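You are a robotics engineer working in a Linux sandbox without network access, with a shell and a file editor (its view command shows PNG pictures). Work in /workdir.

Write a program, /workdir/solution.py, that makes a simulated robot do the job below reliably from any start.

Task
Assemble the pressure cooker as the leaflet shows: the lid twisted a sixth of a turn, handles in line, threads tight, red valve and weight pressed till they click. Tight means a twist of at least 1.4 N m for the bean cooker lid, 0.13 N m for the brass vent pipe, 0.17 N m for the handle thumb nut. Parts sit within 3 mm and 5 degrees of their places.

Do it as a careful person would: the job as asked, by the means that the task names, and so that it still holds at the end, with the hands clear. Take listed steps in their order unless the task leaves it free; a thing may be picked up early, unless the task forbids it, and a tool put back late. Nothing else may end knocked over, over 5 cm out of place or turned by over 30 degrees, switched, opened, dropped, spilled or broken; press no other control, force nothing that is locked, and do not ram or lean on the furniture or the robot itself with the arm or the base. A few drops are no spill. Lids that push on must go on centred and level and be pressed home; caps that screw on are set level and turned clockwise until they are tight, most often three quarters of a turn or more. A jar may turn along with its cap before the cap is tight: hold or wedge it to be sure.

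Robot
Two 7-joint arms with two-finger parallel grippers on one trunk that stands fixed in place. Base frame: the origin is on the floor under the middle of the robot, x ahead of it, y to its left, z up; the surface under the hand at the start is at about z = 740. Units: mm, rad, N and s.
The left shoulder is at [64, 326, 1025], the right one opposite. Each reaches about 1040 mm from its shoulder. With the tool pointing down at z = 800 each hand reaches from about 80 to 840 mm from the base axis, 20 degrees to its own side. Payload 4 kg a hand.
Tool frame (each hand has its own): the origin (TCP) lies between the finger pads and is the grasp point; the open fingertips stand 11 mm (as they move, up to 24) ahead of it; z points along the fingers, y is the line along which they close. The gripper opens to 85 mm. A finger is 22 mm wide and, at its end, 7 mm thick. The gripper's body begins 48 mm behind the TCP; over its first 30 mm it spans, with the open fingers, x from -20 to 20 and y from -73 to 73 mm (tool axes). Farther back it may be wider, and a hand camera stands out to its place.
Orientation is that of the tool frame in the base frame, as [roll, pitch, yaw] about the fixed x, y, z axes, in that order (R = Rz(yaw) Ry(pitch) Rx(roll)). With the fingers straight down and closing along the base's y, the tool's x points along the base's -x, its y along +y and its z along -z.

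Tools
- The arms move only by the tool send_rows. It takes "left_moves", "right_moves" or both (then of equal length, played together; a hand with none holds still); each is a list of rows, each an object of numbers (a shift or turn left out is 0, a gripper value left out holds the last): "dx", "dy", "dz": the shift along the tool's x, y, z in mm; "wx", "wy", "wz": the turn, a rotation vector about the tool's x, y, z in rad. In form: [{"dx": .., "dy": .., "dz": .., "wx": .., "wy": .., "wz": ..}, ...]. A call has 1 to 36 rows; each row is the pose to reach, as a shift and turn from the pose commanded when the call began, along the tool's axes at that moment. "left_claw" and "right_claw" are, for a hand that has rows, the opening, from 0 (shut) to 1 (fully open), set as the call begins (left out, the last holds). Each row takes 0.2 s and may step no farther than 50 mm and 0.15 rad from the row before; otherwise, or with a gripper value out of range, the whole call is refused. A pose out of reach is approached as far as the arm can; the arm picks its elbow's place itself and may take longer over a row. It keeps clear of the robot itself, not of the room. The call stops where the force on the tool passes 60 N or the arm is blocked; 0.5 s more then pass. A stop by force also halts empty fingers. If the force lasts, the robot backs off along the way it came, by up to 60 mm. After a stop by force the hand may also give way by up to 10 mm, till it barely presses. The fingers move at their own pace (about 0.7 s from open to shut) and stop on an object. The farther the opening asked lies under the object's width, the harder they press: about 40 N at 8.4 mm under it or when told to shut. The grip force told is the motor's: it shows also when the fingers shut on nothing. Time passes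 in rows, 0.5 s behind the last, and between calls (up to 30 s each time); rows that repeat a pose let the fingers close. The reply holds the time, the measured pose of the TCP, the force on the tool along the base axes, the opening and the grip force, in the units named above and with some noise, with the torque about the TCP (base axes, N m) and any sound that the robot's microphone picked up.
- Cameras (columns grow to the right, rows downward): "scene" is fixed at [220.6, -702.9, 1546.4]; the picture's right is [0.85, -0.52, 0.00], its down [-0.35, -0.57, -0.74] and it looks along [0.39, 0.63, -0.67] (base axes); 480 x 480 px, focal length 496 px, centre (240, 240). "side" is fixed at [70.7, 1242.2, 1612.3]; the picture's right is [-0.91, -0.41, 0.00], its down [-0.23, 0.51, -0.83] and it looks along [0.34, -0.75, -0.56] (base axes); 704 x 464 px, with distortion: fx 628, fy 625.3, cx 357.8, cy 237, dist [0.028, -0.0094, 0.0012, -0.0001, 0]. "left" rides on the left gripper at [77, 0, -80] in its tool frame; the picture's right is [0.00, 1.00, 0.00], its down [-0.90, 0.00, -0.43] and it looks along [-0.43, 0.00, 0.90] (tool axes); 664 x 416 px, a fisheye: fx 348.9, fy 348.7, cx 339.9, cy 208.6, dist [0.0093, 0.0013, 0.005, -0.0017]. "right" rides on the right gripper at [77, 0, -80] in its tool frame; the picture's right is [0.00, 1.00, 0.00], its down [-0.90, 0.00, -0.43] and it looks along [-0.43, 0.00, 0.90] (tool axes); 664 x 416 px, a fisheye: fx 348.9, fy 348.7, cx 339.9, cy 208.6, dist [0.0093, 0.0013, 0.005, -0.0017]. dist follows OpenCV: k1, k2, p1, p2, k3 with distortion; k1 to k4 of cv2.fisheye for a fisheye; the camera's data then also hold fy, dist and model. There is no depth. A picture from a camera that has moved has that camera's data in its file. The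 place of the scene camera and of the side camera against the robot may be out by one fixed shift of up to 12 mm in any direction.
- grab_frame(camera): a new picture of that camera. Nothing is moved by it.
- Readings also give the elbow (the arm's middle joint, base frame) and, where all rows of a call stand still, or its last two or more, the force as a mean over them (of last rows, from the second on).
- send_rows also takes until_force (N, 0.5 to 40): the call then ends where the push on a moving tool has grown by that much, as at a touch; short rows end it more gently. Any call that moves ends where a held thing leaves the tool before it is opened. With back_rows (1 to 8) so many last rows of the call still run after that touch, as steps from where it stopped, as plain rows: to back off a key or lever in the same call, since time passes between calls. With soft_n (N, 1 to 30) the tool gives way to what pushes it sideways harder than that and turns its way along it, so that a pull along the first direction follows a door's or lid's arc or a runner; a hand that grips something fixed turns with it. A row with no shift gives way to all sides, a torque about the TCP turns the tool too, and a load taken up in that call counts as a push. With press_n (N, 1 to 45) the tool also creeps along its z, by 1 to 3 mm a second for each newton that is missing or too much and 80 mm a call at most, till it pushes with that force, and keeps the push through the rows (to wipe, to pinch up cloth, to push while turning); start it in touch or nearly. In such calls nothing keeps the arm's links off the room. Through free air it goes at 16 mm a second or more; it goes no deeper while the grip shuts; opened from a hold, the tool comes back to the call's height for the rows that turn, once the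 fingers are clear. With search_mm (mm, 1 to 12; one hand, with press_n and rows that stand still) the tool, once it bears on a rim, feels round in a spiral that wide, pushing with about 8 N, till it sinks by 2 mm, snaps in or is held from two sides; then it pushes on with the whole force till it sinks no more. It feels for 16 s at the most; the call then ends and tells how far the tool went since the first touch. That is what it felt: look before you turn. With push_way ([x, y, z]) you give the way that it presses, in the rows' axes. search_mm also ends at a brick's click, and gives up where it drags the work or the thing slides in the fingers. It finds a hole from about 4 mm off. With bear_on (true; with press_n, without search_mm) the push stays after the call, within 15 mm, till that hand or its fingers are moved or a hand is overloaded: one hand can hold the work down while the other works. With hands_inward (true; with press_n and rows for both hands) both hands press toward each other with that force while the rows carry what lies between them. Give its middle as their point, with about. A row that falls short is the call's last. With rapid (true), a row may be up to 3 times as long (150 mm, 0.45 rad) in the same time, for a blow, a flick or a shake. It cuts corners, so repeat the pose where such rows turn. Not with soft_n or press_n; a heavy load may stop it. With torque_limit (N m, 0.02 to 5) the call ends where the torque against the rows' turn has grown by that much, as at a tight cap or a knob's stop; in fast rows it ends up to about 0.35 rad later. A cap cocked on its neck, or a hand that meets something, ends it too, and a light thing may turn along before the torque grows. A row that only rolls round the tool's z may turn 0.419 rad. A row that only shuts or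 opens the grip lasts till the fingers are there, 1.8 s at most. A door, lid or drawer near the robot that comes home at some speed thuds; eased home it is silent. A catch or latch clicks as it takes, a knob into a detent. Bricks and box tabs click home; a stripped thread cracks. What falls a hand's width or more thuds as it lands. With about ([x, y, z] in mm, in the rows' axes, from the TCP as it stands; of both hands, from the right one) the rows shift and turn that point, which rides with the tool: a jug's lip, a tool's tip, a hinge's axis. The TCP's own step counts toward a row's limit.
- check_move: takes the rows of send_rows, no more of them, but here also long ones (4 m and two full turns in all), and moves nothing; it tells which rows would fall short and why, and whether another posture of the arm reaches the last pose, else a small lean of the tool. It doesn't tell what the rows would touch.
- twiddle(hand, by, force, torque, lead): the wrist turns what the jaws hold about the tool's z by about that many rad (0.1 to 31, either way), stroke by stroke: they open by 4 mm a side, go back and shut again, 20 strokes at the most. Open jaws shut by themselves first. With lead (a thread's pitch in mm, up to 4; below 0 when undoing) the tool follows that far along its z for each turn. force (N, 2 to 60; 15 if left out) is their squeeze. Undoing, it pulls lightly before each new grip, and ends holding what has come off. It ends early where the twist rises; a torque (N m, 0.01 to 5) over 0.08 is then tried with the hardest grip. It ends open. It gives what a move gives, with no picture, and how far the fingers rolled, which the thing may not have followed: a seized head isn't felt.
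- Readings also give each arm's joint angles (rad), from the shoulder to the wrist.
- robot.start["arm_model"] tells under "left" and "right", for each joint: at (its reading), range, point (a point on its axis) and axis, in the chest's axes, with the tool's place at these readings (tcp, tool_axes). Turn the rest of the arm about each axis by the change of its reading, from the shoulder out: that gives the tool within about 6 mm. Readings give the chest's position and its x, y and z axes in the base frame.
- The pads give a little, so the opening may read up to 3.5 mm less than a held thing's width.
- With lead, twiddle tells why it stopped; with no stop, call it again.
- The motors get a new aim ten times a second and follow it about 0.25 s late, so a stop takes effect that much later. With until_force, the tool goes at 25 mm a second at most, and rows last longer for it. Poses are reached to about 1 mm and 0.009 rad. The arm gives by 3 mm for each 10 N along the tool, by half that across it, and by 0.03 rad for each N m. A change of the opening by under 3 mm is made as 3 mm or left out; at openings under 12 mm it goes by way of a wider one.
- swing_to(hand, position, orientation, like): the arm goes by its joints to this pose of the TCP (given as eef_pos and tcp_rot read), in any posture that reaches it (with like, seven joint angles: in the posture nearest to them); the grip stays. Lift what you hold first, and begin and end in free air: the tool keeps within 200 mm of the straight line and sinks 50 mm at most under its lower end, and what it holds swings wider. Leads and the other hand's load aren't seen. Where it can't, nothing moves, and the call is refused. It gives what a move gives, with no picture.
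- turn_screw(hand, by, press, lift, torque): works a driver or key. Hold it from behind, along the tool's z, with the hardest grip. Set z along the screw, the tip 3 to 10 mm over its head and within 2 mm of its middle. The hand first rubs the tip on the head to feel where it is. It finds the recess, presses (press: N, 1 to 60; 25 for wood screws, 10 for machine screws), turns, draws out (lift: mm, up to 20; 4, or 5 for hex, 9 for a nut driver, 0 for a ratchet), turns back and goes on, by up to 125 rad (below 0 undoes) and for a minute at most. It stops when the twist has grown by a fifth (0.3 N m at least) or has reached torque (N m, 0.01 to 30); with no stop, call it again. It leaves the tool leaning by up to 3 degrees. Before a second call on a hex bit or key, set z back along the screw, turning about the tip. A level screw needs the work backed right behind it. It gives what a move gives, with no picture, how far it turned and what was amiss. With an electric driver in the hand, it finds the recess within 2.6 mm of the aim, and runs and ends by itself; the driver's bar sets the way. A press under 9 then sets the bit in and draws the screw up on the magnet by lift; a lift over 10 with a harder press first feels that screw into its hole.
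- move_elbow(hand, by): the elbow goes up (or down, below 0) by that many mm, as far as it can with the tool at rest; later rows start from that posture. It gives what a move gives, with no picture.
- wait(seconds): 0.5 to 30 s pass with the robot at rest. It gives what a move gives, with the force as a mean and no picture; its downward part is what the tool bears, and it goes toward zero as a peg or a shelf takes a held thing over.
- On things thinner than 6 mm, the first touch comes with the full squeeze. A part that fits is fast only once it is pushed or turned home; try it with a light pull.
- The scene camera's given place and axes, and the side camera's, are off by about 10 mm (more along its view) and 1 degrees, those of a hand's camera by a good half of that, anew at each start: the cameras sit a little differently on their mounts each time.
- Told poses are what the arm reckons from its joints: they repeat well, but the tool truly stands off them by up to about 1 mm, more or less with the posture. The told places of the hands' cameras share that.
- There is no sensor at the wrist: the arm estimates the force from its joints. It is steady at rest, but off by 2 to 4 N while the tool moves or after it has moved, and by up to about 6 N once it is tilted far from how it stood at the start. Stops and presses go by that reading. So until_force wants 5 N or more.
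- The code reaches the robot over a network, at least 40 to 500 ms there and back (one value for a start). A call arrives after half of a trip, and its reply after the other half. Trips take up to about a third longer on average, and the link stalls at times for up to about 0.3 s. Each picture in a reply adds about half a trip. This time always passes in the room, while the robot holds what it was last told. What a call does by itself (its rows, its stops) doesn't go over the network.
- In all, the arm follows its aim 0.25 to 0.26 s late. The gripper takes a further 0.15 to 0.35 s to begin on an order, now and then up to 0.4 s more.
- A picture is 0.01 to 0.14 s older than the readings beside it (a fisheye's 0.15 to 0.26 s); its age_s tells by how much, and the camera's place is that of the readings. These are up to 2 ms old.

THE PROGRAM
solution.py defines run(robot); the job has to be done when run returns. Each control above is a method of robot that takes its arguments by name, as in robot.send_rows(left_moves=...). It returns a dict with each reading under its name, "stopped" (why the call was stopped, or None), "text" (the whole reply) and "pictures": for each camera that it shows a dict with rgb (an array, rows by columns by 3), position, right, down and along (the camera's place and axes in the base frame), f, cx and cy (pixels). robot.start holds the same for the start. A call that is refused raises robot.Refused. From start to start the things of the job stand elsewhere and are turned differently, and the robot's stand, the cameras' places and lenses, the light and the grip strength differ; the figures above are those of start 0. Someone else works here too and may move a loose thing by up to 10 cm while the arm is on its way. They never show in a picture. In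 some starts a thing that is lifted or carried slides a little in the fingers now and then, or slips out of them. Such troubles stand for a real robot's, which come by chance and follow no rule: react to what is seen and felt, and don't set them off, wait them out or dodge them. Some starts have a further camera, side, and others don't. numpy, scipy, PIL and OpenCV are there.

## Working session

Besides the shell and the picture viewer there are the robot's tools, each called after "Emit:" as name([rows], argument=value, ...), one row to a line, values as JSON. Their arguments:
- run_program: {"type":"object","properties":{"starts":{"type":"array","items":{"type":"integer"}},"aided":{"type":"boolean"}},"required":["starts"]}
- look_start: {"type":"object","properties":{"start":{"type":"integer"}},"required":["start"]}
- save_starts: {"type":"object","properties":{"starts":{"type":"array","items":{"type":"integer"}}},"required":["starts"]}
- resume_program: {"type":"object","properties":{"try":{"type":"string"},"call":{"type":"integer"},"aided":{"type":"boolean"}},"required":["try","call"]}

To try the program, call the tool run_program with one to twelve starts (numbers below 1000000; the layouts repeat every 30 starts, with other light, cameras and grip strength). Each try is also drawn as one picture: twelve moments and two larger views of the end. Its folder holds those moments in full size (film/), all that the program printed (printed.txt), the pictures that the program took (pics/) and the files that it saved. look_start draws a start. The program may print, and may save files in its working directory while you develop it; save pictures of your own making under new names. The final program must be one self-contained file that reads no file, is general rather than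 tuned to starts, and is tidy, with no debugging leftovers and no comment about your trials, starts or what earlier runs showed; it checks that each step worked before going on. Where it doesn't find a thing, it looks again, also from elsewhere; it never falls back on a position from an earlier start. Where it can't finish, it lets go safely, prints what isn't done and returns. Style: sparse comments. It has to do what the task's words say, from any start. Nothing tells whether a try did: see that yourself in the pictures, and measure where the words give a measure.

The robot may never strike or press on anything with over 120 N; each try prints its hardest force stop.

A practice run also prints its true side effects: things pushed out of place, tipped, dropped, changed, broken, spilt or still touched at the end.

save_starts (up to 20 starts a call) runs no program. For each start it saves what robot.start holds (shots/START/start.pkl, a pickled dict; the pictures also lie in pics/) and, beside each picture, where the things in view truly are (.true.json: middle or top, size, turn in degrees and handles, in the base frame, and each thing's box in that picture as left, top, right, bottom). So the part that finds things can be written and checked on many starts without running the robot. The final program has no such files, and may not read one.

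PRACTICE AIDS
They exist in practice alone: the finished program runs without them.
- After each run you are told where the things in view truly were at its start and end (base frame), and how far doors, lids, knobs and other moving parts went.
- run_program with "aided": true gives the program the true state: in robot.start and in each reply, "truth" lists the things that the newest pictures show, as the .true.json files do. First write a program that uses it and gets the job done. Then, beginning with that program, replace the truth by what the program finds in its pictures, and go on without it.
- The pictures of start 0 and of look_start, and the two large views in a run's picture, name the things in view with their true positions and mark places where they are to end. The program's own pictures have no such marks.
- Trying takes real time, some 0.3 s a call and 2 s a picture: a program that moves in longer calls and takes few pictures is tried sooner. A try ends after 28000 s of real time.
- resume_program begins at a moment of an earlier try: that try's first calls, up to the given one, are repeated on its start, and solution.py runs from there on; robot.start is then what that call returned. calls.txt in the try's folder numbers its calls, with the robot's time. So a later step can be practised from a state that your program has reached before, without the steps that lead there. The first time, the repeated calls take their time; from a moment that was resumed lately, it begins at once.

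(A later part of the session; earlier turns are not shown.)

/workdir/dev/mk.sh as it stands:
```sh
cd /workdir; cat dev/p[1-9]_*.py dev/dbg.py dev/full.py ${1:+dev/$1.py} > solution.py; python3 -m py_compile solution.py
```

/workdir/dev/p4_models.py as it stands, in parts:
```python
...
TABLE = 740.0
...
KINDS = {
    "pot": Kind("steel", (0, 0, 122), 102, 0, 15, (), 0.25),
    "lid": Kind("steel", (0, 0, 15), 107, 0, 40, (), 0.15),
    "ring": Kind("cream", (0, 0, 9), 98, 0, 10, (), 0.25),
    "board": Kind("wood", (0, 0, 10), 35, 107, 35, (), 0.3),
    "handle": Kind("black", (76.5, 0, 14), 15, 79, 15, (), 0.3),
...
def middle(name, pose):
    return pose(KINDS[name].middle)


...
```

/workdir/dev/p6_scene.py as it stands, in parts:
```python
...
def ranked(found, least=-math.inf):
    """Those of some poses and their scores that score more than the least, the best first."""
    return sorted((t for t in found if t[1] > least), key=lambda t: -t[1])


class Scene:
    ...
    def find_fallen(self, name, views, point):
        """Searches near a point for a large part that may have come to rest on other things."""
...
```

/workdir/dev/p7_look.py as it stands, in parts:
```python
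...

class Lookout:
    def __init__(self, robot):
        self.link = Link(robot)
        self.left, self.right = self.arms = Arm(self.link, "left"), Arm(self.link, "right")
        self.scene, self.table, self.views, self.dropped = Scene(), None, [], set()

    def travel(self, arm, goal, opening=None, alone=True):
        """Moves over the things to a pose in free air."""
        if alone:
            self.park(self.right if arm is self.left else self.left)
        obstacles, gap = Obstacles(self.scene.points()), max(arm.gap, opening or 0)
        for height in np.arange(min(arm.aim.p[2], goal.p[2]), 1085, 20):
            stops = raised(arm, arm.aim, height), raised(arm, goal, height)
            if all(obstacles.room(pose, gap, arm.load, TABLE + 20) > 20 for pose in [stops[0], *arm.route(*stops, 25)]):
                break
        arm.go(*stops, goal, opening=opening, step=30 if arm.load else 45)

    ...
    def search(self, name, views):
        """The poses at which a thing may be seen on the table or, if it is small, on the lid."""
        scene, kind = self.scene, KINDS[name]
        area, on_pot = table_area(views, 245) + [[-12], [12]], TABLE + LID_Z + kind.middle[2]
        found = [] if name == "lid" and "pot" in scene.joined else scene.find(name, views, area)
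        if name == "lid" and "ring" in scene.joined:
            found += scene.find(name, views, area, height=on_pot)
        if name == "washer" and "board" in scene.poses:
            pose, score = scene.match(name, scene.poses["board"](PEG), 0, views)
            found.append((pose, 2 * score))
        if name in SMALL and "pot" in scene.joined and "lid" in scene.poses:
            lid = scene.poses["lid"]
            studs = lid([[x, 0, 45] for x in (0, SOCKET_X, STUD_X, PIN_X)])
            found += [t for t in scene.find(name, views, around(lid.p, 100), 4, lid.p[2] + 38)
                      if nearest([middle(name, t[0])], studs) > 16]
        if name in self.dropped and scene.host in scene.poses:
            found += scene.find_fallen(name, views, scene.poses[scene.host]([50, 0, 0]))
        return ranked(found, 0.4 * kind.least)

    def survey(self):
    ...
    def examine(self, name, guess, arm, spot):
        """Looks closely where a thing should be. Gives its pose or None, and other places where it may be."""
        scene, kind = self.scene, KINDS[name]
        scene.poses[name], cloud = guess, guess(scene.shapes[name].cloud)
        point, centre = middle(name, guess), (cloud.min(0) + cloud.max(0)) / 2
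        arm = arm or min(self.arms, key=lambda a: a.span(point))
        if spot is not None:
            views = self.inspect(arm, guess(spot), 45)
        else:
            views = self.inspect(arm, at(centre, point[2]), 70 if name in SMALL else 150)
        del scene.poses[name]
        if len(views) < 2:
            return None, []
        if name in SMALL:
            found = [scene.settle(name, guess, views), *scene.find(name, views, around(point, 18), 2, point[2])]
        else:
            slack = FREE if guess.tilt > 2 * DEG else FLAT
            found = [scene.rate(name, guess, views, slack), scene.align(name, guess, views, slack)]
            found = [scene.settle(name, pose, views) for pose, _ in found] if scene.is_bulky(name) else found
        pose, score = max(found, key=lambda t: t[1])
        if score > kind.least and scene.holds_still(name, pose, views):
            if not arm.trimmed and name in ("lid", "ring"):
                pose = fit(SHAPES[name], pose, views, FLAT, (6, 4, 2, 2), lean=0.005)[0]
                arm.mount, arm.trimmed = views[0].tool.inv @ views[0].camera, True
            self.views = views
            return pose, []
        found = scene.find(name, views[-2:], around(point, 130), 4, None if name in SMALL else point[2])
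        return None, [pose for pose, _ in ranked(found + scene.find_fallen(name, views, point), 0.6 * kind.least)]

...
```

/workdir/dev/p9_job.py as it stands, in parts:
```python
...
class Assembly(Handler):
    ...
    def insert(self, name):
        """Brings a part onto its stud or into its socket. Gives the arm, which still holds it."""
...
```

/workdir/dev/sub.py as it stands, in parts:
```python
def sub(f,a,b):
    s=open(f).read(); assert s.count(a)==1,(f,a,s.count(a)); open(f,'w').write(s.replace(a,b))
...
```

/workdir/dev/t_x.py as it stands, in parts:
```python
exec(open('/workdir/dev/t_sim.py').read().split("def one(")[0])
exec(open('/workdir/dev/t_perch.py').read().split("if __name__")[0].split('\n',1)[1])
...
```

```bash
cd /workdir; cat dev/p5_arm.py; cat dev/p4_models.py
```

```text
# ---------------------------------------------------------------- the arms

FACING_DOWN = np.diag([1.0, -1.0, -1.0])
ROW_KEYS = ("dx", "dy", "dz", "wx", "wy", "wz")


class Trouble(Exception):
    """A step did not work out."""


def hand(p, yaw, pitch=0.0):
    """A tool pose: fingers down, the camera toward yaw; with pitch the fingers lean that way, the camera on top."""
    return Pose(p, turn(UP * yaw) @ turn([0, -pitch, 0]) @ FACING_DOWN)


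def row(shift=(0, 0, 0), vector=(0, 0, 0)):
    return dict(zip(ROW_KEYS, map(float, np.r_[shift, vector])))


class Arm:
    def __init__(self, link, name):
        self.link, self.name, self.side = link, name, 1 if name == "left" else -1
        start = link.robot.start
        model, chest = start["arm_model"][name], np.array(start["chest position"])
        self.zero, self.limits = np.array(model["at"]), np.array(model["range"])
        self.points, self.axes = np.array(model["point"]) + chest, unit(model["axis"])
        self.tip = Pose(np.array(model["tcp"]) + chest, Rotation.from_matrix(np.transpose(model["tool_axes"])).as_matrix())
        self.shoulder = at(self.points[0], self.points[1, 2])
        self.home = hand([430, self.side * 460, 1080], self.side * 0.3)
        self.mount, self.load, self.trimmed, self.aim = None, None, False, self.pose

    def read(self, key):
        return np.array(self.link.readings[f"{self.name}_{key}"], float)

    @property
    def pose(self):
        return Pose(self.read("eef_pos"), Rotation.from_euler("xyz", self.read("tcp_rot")).as_matrix())

    @property
    def gap(self):
        return float(np.clip(self.read("finger_gap"), 0, 86))

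    @property
    def force(self):
        return self.read("ft_force")

    def bearing(self, p):
        return heading(p[:2] - self.shoulder[:2])

    def span(self, p):
        return norm(p[:2] - self.shoulder[:2])

    def forward(self, joints):
        place, points, axes = Pose(), [], []
        for point, axis, R in zip(self.points, self.axes, turn(self.axes * (joints - self.zero)[:, None])):
            points.append(place(point))
            axes.append(place.R @ axis)
            place = place @ Pose(point - R @ point, R)
        return place @ self.tip, np.array(points), np.array(axes)

    def posture(self, pose):
        """Joint angles for a pose with the elbow on top, or None where the arm would be near a limit."""
        wrist = pose([0, 0, -309.5])
        reach, bearing = norm(wrist - self.shoulder), self.bearing(wrist)
        if not 270 < reach < 727:
            return None
        upper, fore = 420.8, 314.3
        elbow = math.acos((reach ** 2 - upper ** 2 - fore ** 2) / (2 * upper * fore))
        lean = math.atan2(self.span(wrist), wrist[2] - self.shoulder[2])
        lean -= math.atan2(fore * math.sin(elbow), upper + fore * math.cos(elbow))
        forearm = turn(UP * bearing) @ turn([0, lean + elbow, 0])
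        a, b, c = Rotation.from_matrix(forearm.T @ pose.R @ turn(UP * math.pi)).as_euler("ZYZ")
        if not 0.3 < b < 1.98 or abs(a) > 2.2 or abs(c) > 2.7:
            return None
        return np.array([-self.side * bearing, lean, 0, elbow, self.side * a, b, self.side * c])

    def reaches(self, *poses):
        return all(self.posture(pose) is not None for pose in poses)

    def send(self, rows, opening=None, **more):
        more[self.name + "_moves"] = rows
        if opening is not None:
            more[self.name + "_claw"] = float(np.clip(opening / 85, 0, 1))
        reply = self.link.call("send_rows", **more)
        last = [rows[-1][key] for key in ROW_KEYS]
        self.aim = self.aim @ Pose(last[:3], turn(last[3:]))
        if reply["stopped"] or "press_n" in more or "about" in more:
            self.aim = self.pose
        elif norm(last[:3]) > 2 and rows[-1] == rows[-2:][0] and "until_force" not in more and norm(self.force) < 12:
            shift, twist = self.pose.p - self.aim.p, turn_of(self.pose.R @ self.aim.R.T)
            self.aim = (self.aim + shift * (0.9 if norm(last[:3]) > 45 or norm(shift) > 3 else 0.5)).turned(twist / 2)
        return reply

    def split(self, pose):
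        """A pose's lean from straight down, and its yaw from the arm's bearing."""
        lean = turn_onto(-UP, pose.axis)
        return turn_of(lean), wrap(heading(lean.T @ pose.R[:, 0]) - self.bearing(pose.p))

    def strain(self, pose):
        lean, yaw = self.split(pose)
        return self.span(pose.p) / 40 + abs(yaw) + 12 * norm(lean)

    def route(self, start, goal, step, pivot=None):
        (lean0, yaw0), (lean1, yaw1) = self.split(start), self.split(goal)
        yaw0, yaw1 = yaw0 + self.bearing(start.p), yaw1 + self.bearing(goal.p)
        pivot = np.zeros(3) if pivot is None else pivot
        swing = abs(yaw1 - yaw0) + norm(lean1 - lean0)
        count = max(1, math.ceil(max((norm(goal.p - start.p) + swing * norm(pivot)) / step, swing / 0.13)))
        poses = []
        for s in np.arange(1, count + 1) / count:
            R = turn(lean0 + s * (lean1 - lean0)) @ hand(UP, yaw0 + s * (yaw1 - yaw0)).R
            poses.append(Pose(start(pivot) + s * (goal(pivot) - start(pivot)) - R @ pivot, R))
        return poses

    def move(self, *goals, step=40.0, opening=None, settle=2, pivot=None, **more):
        """Moves through the goals in straight lines. Gives the reply of the last call."""
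        poses, start = [], self.aim
        for goal in goals:
            poses += self.route(start, goal, step, pivot)
            start = goal
        for k in range(0, len(poses), 18):
            part = [self.aim.inv @ pose for pose in poses[k:k + 18]]
            rows = [row(pose.p, turn_of(pose.R)) for pose in part]
            reply = self.send(rows + rows[-1:] * (2 if poses[k + 18:] else settle), opening, **more)
            if reply["stopped"]:
                break
            if norm(self.pose.p - poses[k:k + 18][-1].p) > 10 + 0.03 * norm(part[-1].p):
                raise Trouble(f"the {self.name} arm fell short")
        return reply

    def go(self, *goals, **more):
        """A move through free air."""
        stopped = self.move(*goals, **more)["stopped"]
        if stopped:
            raise Trouble(f"the {self.name} arm was stopped: {stopped}")

    def approach(self, goal):
        """Comes down to a goal in short moves, each of which corrects what the one before has missed."""
        for height in (9, 4.5, 0):
            self.go(goal + UP * height, step=15)

    def rest(self, rows=2, **more):
        return self.send([row()] * rows, **more)

    def jaws(self, opening):
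        self.send([row()], opening)
        self.rest()
        return self.gap

    def swing(self, pose):
        self.link.call("swing_to", hand=self.name, position=pose.p.tolist(), like=self.posture(pose).tolist(),
                       orientation=Rotation.from_matrix(pose.R).as_euler("xyz").tolist())
        self.aim = pose

    def look(self):
        picture = self.link.call("grab_frame", camera=self.name)["pictures"][self.name]
        if self.mount is None:
            axes = Rotation.from_matrix(np.transpose([picture[k] for k in ("right", "down", "along")]))
            self.mount = self.pose.inv @ Pose(picture["position"], axes.as_matrix())
        return View(picture, self.pose, self.mount, self.gap, self.load)

    def calibrate(self):
        """Finds where the camera truly sits from its view of the fingers."""
        views = []
        for opening in (42, 85):
            self.jaws(opening)
            views.append(self.look())
        tool = self.pose
        shifts = grid((14, 1), (14, 1), (24, 2)) @ views[0].camera.R.T
        guess = tool
        for _ in range(2):
            guess = scan(None, guess, views, shifts, 50)[1]
        found, score = fit(None, guess, views, (10, 10, 10, 0.006, 0.006, 0.006), (6, 4, 2.5, 2, 2))
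        if score > 0.4:
            self.mount = found.inv @ tool @ self.mount
        return score > 0.4


class Link:
    def __init__(self, robot):
        self.robot, self.readings, self.clicked = robot, dict(robot.start), False

    def call(self, name, **arguments):
        try:
            reply = getattr(self.robot, name)(**arguments)
        except self.robot.Refused as refusal:
            raise Trouble(f"{name} was refused: {refusal}") from None
        self.readings.update(reply)
        self.clicked |= bool(re.search("heard:.*(snap|click)", reply.get("text", "")))
        return reply


# ---------------------------------------------------------------- the things (origin in the middle of the foot)

TABLE = 740.0
POT_TOP, POT_LEDGE, LID_Z = 123.0, 117.0, 116.0
BOSS_TOP, PLATE_TOP, STUD_X, PIN_X, SOCKET_X = 41.5, 35.8, 75.0, 135.0, -55.0
PEG = np.array([-55.0, 0.0, 18.0])
LEAFLET = (grid((144, 4), (205, 5)) + [152, 0]) @ [[0.45, 0, 0.893], [0, 1, 0]]

SHAPES = {
    "pot": Shape(4.0).circle(102.2, POT_TOP).circle(86.9, 116.1).band(94, POT_LEDGE, "steel")
    .loft(slab(rounded(112.3, 245.3, -14.3, 14.3, 4, 9), 85, 99)).round([(86, 0), (86, 105)], edges=False),
    "lid": Shape(2.0).circle(106.8, 15.3).band(92, 20, "steel")
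    .round([(105, 0), (105, 15), (80, 22.5), (50, 28.3), (10, 31.5)], count=24, edges=False)
    .round([(15.2, 33), (14.15, BOSS_TOP)], "steel", count=32).round([(3.6, BOSS_TOP), (3.6, 53)])
    .round([(10.3, 26), (10.3, 39.1)], "steel", SOCKET_X, 32).circle(5.67, 39.1, SOCKET_X)
    .box((52, 164.8), (-10.45, 10.45), (PLATE_TOP - 3, PLATE_TOP), "steel")
    .round([(2.55, PLATE_TOP), (2.55, 65.7)], x=STUD_X).round([(2.2, PLATE_TOP), (2.2, 46)], x=PIN_X),
    "ring": Shape(4.0).circle(98, 9.5, wall=1).circle(88, 9.5, wall=-1).band(93, 9.5, "cream")
    .circle(98, 0, facing=-UP, wall=1).circle(88, 0, facing=-UP, wall=-1),
    "board": Shape(3.0).box((-140, 140), (-35, 35), (0, 10), "wood").round([(8, 10), (8, 20)], x=-110)
    .circle(5, 20, -110).round([(3.3, 10), (3.3, 26)], x=PEG[0], edges=False),
    "handle": Shape(2.0).loft(slab(rounded(-16.7, 170, -14.9, 14.9, 7, 10), 0, 17.6), "black")
    .circle(3.3, 17.6).circle(3.3, 17.6, PIN_X - STUD_X),
    "weight": Shape().round([(13.4, 0), (13.4, 13.8)], "steel", count=36).circle(4.6, 0, facing=-UP)
    .round([(15.8, 13.8), (15.8, 27.5), (12.1, 31.9)], "black", count=36),
    "valve": Shape().round([(3, 0), (4.5, 2), (4.5, 7.4)], "red")
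    .round([(8.75, 7.4), (8.75, 17.7), (7.3, 20.2)], "red", count=28),
    "pipe": Shape().round([(9.5, 0), (9.5, 14)], "brass", count=6).circle(4, 0, facing=-UP)
    .round([(3.75, 14), (3.75, 33.5), (2, 36)], "brass", count=14),
    "washer": Shape().round([(11.2, 0), (11.2, 2.7)], "orange", count=32).circle(4.4, 2.7).circle(4.4, 0, facing=-UP),
    "nut": Shape().round([(12.2, 0), (12.2, 11.8)], "steel", count=32).circle(3, 11.8).circle(3, 0, facing=-UP),
}

COOKER = np.r_[SHAPES["pot"].cloud, SHAPES["lid"].cloud + UP * LID_Z,
               SHAPES["handle"].cloud + [STUD_X, 0, LID_Z + PLATE_TOP]][::5]

# How a thing looks from above: a stadium of a radius and a straight half length, at a point of the thing,
# painted so far inward; the tilts in which it may lie, and the score from which on it counts as seen.
Kind = collections.namedtuple("Kind", "paint middle radius half wall tilts least")
ANY_TILT = (0, 22, 45, 68, 90, 112, 135, 158, 180)
KINDS = {
    "pot": Kind("steel", (0, 0, 122), 102, 0, 15, (), 0.25),
    "lid": Kind("steel", (0, 0, 15), 107, 0, 40, (), 0.15),
    "ring": Kind("cream", (0, 0, 9), 98, 0, 10, (), 0.25),
    "board": Kind("wood", (0, 0, 10), 35, 107, 35, (), 0.3),
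    "handle": Kind("black", (76.5, 0, 14), 15, 79, 15, (), 0.3),
    "weight": Kind("black", (0, 0, 16), 15.5, 0, 16, ANY_TILT, 0.2),
    "valve": Kind("red", (0, 0, 10), 9, 0, 9, ANY_TILT, 0.3),
    "pipe": Kind("brass", (0, 0, 11), 10, 0, 10, ANY_TILT, 0.3),
    "washer": Kind("orange", (0, 0, 1.4), 11.2, 0, 7, ANY_TILT[:5], 0.2),
    "nut": Kind("steel", (0, 0, 6), 12.2, 0, 9, ANY_TILT[:5], 0.25),
}
SMALL = [name for name, kind in KINDS.items() if kind.tilts]


def middle(name, pose):
    return pose(KINDS[name].middle)


# ---------------------------------------------------------------- searching

def stencil(kind, yaw, step):
    """Weights for the two edge channels and the paint of a chart."""
    span = np.arange(-int((kind.half + kind.radius + 10) / step), int((kind.half + kind.radius + 10) / step) + 1) * step
    z = (span + 1j * span[:, None]) * np.exp(-1j * yaw)
    off = z - np.clip(z.real, -kind.half, kind.half)
    d = np.abs(off) - kind.radius
    edge = np.exp(-0.5 * (d / 1.8) ** 2) + (kind.wall < kind.radius < 105) * np.exp(-0.5 * ((d + kind.wall) / 1.8) ** 2)
    edge = -edge / edge.sum() * np.exp(2j * (np.angle(off) + yaw))
    inside, outside = (d < 0) & (d > -kind.wall), (d > 2) & (d < 9)
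    return np.dstack([edge.real, edge.imag, 0.5 * (inside / inside.sum() - outside / outside.sum())])


def sightings(kind, views, height, low, high, step=2.0):
    """Lays the views over each other on a level plane. Gives the best places for a kind: response, point, yaw."""
    margin = kind.half + kind.radius + 10
    xs, ys = (np.arange(a - margin, b + margin, step) for a, b in zip(low, high))
    points = np.dstack([*np.meshgrid(xs, ys), np.full((len(ys), len(xs)), height)])
    chart, total = np.zeros(points.shape), np.zeros(points.shape[:2])
    for view in views:
        pixels = view.project(points)
        weight = view.sample(pixels, view.free) * view.within(pixels, 1) * unit(view.eye - points)[..., 2] ** 5
        chart += np.dstack([edge_field(view.sample(pixels), 0.8), view.paint(kind.paint, pixels)]) * weight[..., None]
        total += weight
    chart /= total[..., None] + 0.03
    best, yaws = np.full(total.shape, -1.0), np.zeros(total.shape)
    for yaw in np.arange(0, 180, 5 if kind.half else 180) * DEG:
        weights = stencil(kind, yaw, step)
        response = sum(cv2.filter2D(chart[..., k], -1, weights[..., k], borderType=cv2.BORDER_CONSTANT) for k in range(3))
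        yaws[response > best] = yaw
        best = np.maximum(best, response)
    peaks = (best == ndimage.maximum_filter(best, 13)) & (best > 0.1)
    peaks &= ((points[..., :2] > low) & (points[..., :2] < high)).all(2)
    return list(zip(best[peaks], points[peaks], yaws[peaks]))


def outline_of(name):
    """Points on a large thing's upper outline, from its middle, and the outline's direction there."""
    kind, rows = KINDS[name], np.asarray(SHAPES[name].rows)
    x, y, z = (rows[:, :3] - kind.middle).T
    rows = rows[(np.hypot(np.maximum(np.abs(x) - kind.half, 0), y) > kind.radius - 2) & (np.abs(z - 2) < 2)]
    return rows[::len(rows) // 32, :3] - kind.middle, rows[::len(rows) // 32, 3:6]


def resting(foot, below, point, oblong):
    """For each yaw, the places and attitudes near a point in which a foot comes to rest on the points below."""
    heights, spots = np.full((201, 201), TABLE), grid((176, 8), (176, 8))
    cells = np.clip(np.round((below - point)[:, :2] / 4).astype(int) + 100, 0, 200)
    np.maximum.at(heights, tuple(cells.T), below[:, 2])
    heights = ndimage.maximum_filter(heights, 2)
    leans = turn([(a, b, 0) for a, b in grid((0 if oblong else 1.25, 0.125), (1.25, 0.125)) if a * a + b * b < 1.6])
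    for yaw in np.arange(0, 180, 6 if oblong else 180) * DEG:
        turns, z = turn(UP * yaw) @ leans, []
        for points in foot @ turns.transpose(0, 2, 1):
            cells = np.round((points[:, :2] + spots[:, None]) / 4).astype(int) + 100
            z.append((heights[cells[..., 0], cells[..., 1]] - points[:, 2]).max(1))
        k, i = np.nonzero(z < np.min(z, 0) + 7)
        yield np.c_[spots[i] + point[:2], np.array(z)[k, i]], turns[k]


def table_chart(views, glare=256):
    """Points on the table's plane, how many views show each, and how many as table. Glare counts as table too."""
    points = np.dstack([*np.meshgrid(np.arange(300, 1100, 4), np.arange(-800, 800, 4)), np.full((400, 200), TABLE)])
    shown, plain = np.zeros((2, *points.shape[:2]))
    for view in views:
        pixels = view.project(points)
        seen = (view.sample(pixels, view.free) > 0.9) & view.within(pixels)
        shown += seen
        plain += seen & ((view.paint("table", pixels) > 0.6) | (view.sample(pixels)[..., 1:].min(2) > glare))
    return points, shown, plain


def table_area(views, glare=256):
    """The corners of the table's near part."""
    points, _, plain = table_chart(views, glare)
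    labels, _ = ndimage.label(ndimage.binary_opening((plain > 0) & (points[..., 0] < 900), iterations=3))
    sizes = np.bincount(labels.ravel())
    table = points[(sizes[labels] > 1500) & (labels > 0), :2]
    return np.array([table.min(0) - 4, table.max(0) + 4]) if len(table) else points[[0, -1], [0, -1], :2]


def leaflet_foot(views):
    """The pose of the leaflet, from where its foot cuts off the view of the table."""
    points, shown, plain = table_chart(views)
    share, span, found = (plain + 0.05) / (shown + 0.1), np.arange(-260, 261, 4), []
    for yaw in np.arange(-40, 41, 2) * DEG:
        z = (span + 1j * span[:, None]) * np.exp(-1j * yaw)
        sheet = (np.abs(z.real - 20) < 20) & (np.abs(z.imag) < 210)
        border = (np.abs(z.real - 10) < 30) & (np.abs(z.imag) < 250) & ~sheet
        response = cv2.filter2D(share, -1, border / border.sum() - sheet / sheet.sum()) * (points[..., 0] > 700)
        found.append((response.max(), level(points.reshape(-1, 3)[response.argmax()], yaw)))
    return max(found, key=lambda t: t[0])[1]


def attitudes(kind):
    for tilt in np.array(kind.tilts) * DEG:
        count = round(20 * math.sin(tilt))
        for yaw in np.arange(count) * 2 * math.pi / count if count else np.array([0, 20, 40]) * DEG:
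            yield turn(UP * yaw) @ turn([0, tilt, 0])


def best_views(views, point, count=3):
    views = [view for view in views if view.shows(point, 4.0)[0]]
    return sorted(views, key=lambda view: norm(view.eye - point) / unit(view.eye - point)[2])[:count]
```

```bash
cd /workdir/dev; cat sub.py; cat > /tmp/ed.py <<'EOF'
import sys; sys.path.insert(0,'/workdir/dev')
from sub import *
sub('p7_look.py', "np.arange(min(arm.aim.p[2], goal.p[2]), 1085, 20)", "np.arange(min(arm.aim.p[2], goal.p[2], 1080), 1085, 20)")
sub('p7_look.py', "        return ranked(found, 0.4 * kind.least)\n", "        return plausible(name, found, 0.4)\n")
sub('p7_look.py', "[pose for pose, _ in ranked(found + scene.find_fallen(name, views, point), 0.6 * kind.least)]", "[pose for pose, _ in plausible(name, found + scene.find_fallen(name, views, point), 0.6)]")
sub('p7_look.py', "\n\nclass Lookout:", '''

def plausible(name, found, share):
    """What was found over the table's height, clear of the trunk and with a share of the least score, the best first."""
    return [t for t in ranked(found, share * KINDS[name].least) if (middle(name, t[0])[::2] > (330, TABLE - 8)).all()]


class Lookout:''')
EOF
python3 /tmp/ed.py; cat full.py; cat dbg.py; cd ..; sh dev/mk.sh
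```

```text
def sub(f,a,b):
    s=open(f).read(); assert s.count(a)==1,(f,a,s.count(a)); open(f,'w').write(s.replace(a,b))
def between(f,a,b,new):
    s=open(f).read(); i=s.index(a); j=s.index(b,i); open(f,'w').write(s[:i]+new+s[j:])


def _wrap(cls, name, before=None, after=None):
    f = getattr(cls, name)
    def g(self, *a, **k):
        if before: before(self, *a, **k)
        r = f(self, *a, **k)
        if after: after(self, r, *a, **k)
        return r
    setattr(cls, name, g)
def _short(a): return ' '.join(x if isinstance(x, str) else x.name for x in a if isinstance(x, (str, Arm)))
def _clock(self): return f"[#{_N[0]} t{self.link.readings.get('clock')}]"
def _tr(n):
    t = TRUTH.get(n)
    return f"true c{t['centre']} s{t['size']} yaw {t.get('yaw')}" if t else ''
def _err(self, n, pose):
    if n not in TRUTH: return ''
    t = TRUTH[n]; c = pose(SHAPES[n].cloud)
    if n in SMALL: d = (c.min(0)+c.max(0))/2 - t['centre']; return f"err {d}"
    tp = true_pose(n); return f"err {pose.p - tp.p} {wrap(pose.yaw - tp.yaw)/DEG:.1f}"
for _n in ('survey','place_pot','seal','close','set_lid','twist_lid','mount','insert','shift','recover','put','tighten','press','push_home','sweep'):
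    _wrap(Assembly, _n, before=lambda self, *a, _n=_n, **k: print(f"== {_n} {_short(a)} {_clock(self)}"))
_wrap(Assembly, 'examine', after=lambda self, r, n, *a, **k: print(f"   examine {n}: " + (f"{ps(r[0])} {_err(self, n, r[0])}" if r[0] else f"NONE leads {[ps(p) for p in r[1]]} guess {ps(a[0])} {_tr(n)}"), _clock(self)))
_wrap(Assembly, 'survey', after=lambda self, r: [print(f"   {n}: {ps(p)} {_err(self, n, p)}") for n, p in self.scene.poses.items()])
_wrap(Assembly, 'plan_pot', after=lambda self, r: print(f"   plan_pot {ps(r[0])} {r[1]}"))
_wrap(Assembly, 'reach_for', after=lambda self, r, n, *a: print(f"   grip {n} {r.arm.name} {ps(r.grip)} w{r.width} o{r.opening} final {r.final} gap {r.arm.gap} held {ps(r.arm.load.pose)}", _clock(self)))
_wrap(Assembly, 'check_load', after=lambda self, r, arm: print(f"   load {ps(r)} {_err(self, arm.load.name, arm.pose @ r)}", _clock(self)))
_wrap(Assembly, 'view_closed_pot', after=lambda self, r: print(f'   closed {r/DEG:.1f} pot', _err(self, 'pot', self.scene.poses['pot'])))
_wrap(Assembly, 'feel', after=lambda self, r, *a: print(f"   feel -> {r:.1f}", _clock(self)))
_wrap(Assembly, 'miss', after=lambda self, r, n: print(f"   miss {n} {r[0]:.1f} {r[1]:.1f}"))
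import time as _time, traceback as _tb, builtins as _b
_LOG = open('log.txt', 'w', buffering=1); _KEEP = []
def print(*a, **k):
    line = ' '.join(map(str, a)); _LOG.write(line + '\n')
    if line.startswith(('Setback', 'Not done', 'The cooker')) and line != 'Setback: test.': _KEEP.append(f"#{_N[0]} " + line.replace('Setback: ', '').replace('; the commanded pose is now the measured one', '').replace('was stopped: stopped in row', 'row')[:110])
def _verdict():
    if 'lid' not in TRUTH: return ''
    pot, lid = true_pose('pot'), true_pose('lid'); out = [f"lid {norm((lid.p-pot.p)[:2]):.0f}/{lid.p[2]-pot.p[2]-116:.0f}/{wrap(lid.yaw-pot.yaw)/DEG:.0f}"]
    for n, s in SEATS.items():
        q = lid.inv(true_pose(n).p); out.append(f"{n[:3]} {math.hypot(q[0]-s.x, q[1]):.0f}/{q[2]-s.home:.0f}")
    return ' '.join(out)
_wr = Assembly.wrench
def _wrench(arm, torque, opening):
    seq, send = [], arm.send
    def s2(rows, *a, **k):
        r = send(rows, *a, **k)
        if len(rows) == 3 and rows[0]['wz'] == 0.05: seq.append(round(100 * arm.read('moment')[2]))
        if 'heard' in r['text']: seq.append(re.search('heard:.*', r['text'])[0])
        return r
    arm.send = s2; QUIET[0] = True
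    try: r = _wr(arm, OVER or torque, opening)
    finally: del arm.send; QUIET[0] = False
    print('   wrench', r, ' '.join(map(str, seq[:5])), '|', ' '.join(map(str, seq[5:])))
    return r or (OVER and max(x for x in seq if not isinstance(x, str)) > 35)
Assembly.wrench = staticmethod(_wrench); OVER = 0
_run = run
def run(robot):
    t0 = _time.process_time()
    try: _run(robot)
    except Exception: _LOG.write(_tb.format_exc()); _KEEP.append(_tb.format_exc()[-600:])
    _b.print('\n'.join(_KEEP[-12:])); _b.print('cpu', round(_time.process_time() - t0), _verdict())


import pickle as _pk, os as _os
np.set_printoptions(precision=1, suppress=True, linewidth=170)
TRUTH = {}; QUIET = [False]
_N = [0]
NAMES = {'bean cooker pot':'pot','bean cooker lid':'lid','cooker sealing ring':'ring','valve board':'board','cooker lid handle':'handle','handle thumb nut':'nut','red safety valve':'valve','valve washer':'washer','brass vent pipe':'pipe','valve weight':'weight','pressure cooker leaflet':'leaflet'}
def _note(rep):
    for t in rep.get('truth') or []: TRUTH[NAMES.get(t['name'],t['name'])] = t
_call = Link.call
def _logged(self, name, **a):
    if not TRUTH: _note(self.robot.start)
    rep = _call(self, name, **a); _N[0] += 1; _note(rep)
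    if name != 'grab_frame':
        h = a.get('hand') or ('left' if 'left_moves' in a else 'right')
        extra = {k: (round(v,2) if isinstance(v,float) else v) for k, v in a.items() if not k.endswith('moves') and k not in ('hand','position','orientation','like','about')}
        known = ('clock','left_','right_','chest','left joints allow','right joints allow')
        text = ' | '.join(l for l in rep.get('text','').split('\n') if not l.startswith(known))
        text = text.replace('the commanded pose now lies on the row\'s line, as far along as the tool got','').replace('the force on the tool changed by as much as was asked','FORCE')
        if name == 'twiddle': text += str({k: v for k, v in rep.items() if not k.startswith(known) and k not in ('text','truth','pictures')})
        if h+'_eef_pos' in rep and not QUIET[0]:
            print(f"  #{_N[0]} {rep['clock']} {name[:4]} {h[0]} {extra or ''} p{rep[h+'_eef_pos']} F{rep[h+'_ft_force']} M{rep[h+'_moment']} g{rep[h+'_finger_gap']}/{rep[h+'_grasp_force']} {text}".replace(', ',','))
    return rep
Link.call = _logged
_look = Arm.look
def _saved(self):
    v = _look(self); v.n = _N[0]; picture = self.link.readings['pictures'][self.name]
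    _pk.dump(dict(picture, rgb=cv2.imencode('.jpg',picture['rgb'],[cv2.IMWRITE_JPEG_QUALITY,98,cv2.IMWRITE_JPEG_SAMPLING_FACTOR,cv2.IMWRITE_JPEG_SAMPLING_FACTOR_444])[1], pose=(self.pose.p, self.pose.R), mount=(self.mount.p, self.mount.R), gap=self.gap, truth=dict(TRUTH), hand=self.name), open(f'v{_N[0]:04d}.pkl', 'wb'))
    if not QUIET[0]: print(f'  #{_N[0]} look {self.name}')
    return v
Arm.look = _saved
def true_pose(n, T=None):
    t = (T or TRUTH)[n]; c = np.array(t['centre'], float); y = t['yaw']*DEG
    off = {'pot':71.5,'lid':29,'handle':76.5}.get(n,0)
    return level(at(c-off*way(y), c[2]-t['size'][2]/2), y)
def ps(p): return f"{p.p} yaw {p.yaw/DEG:.1f} tilt {p.tilt/DEG:.1f}"

_send = Arm.send
def _sent(self, *a, **k):
    r = _send(self, *a, **k); m = self.pose.p - self.aim.p
    if SHOWMISS: print('      miss', m, turn_of(self.pose.R @ self.aim.R.T)*1000)
    return r
Arm.send = _sent
SHOWMISS = False
```

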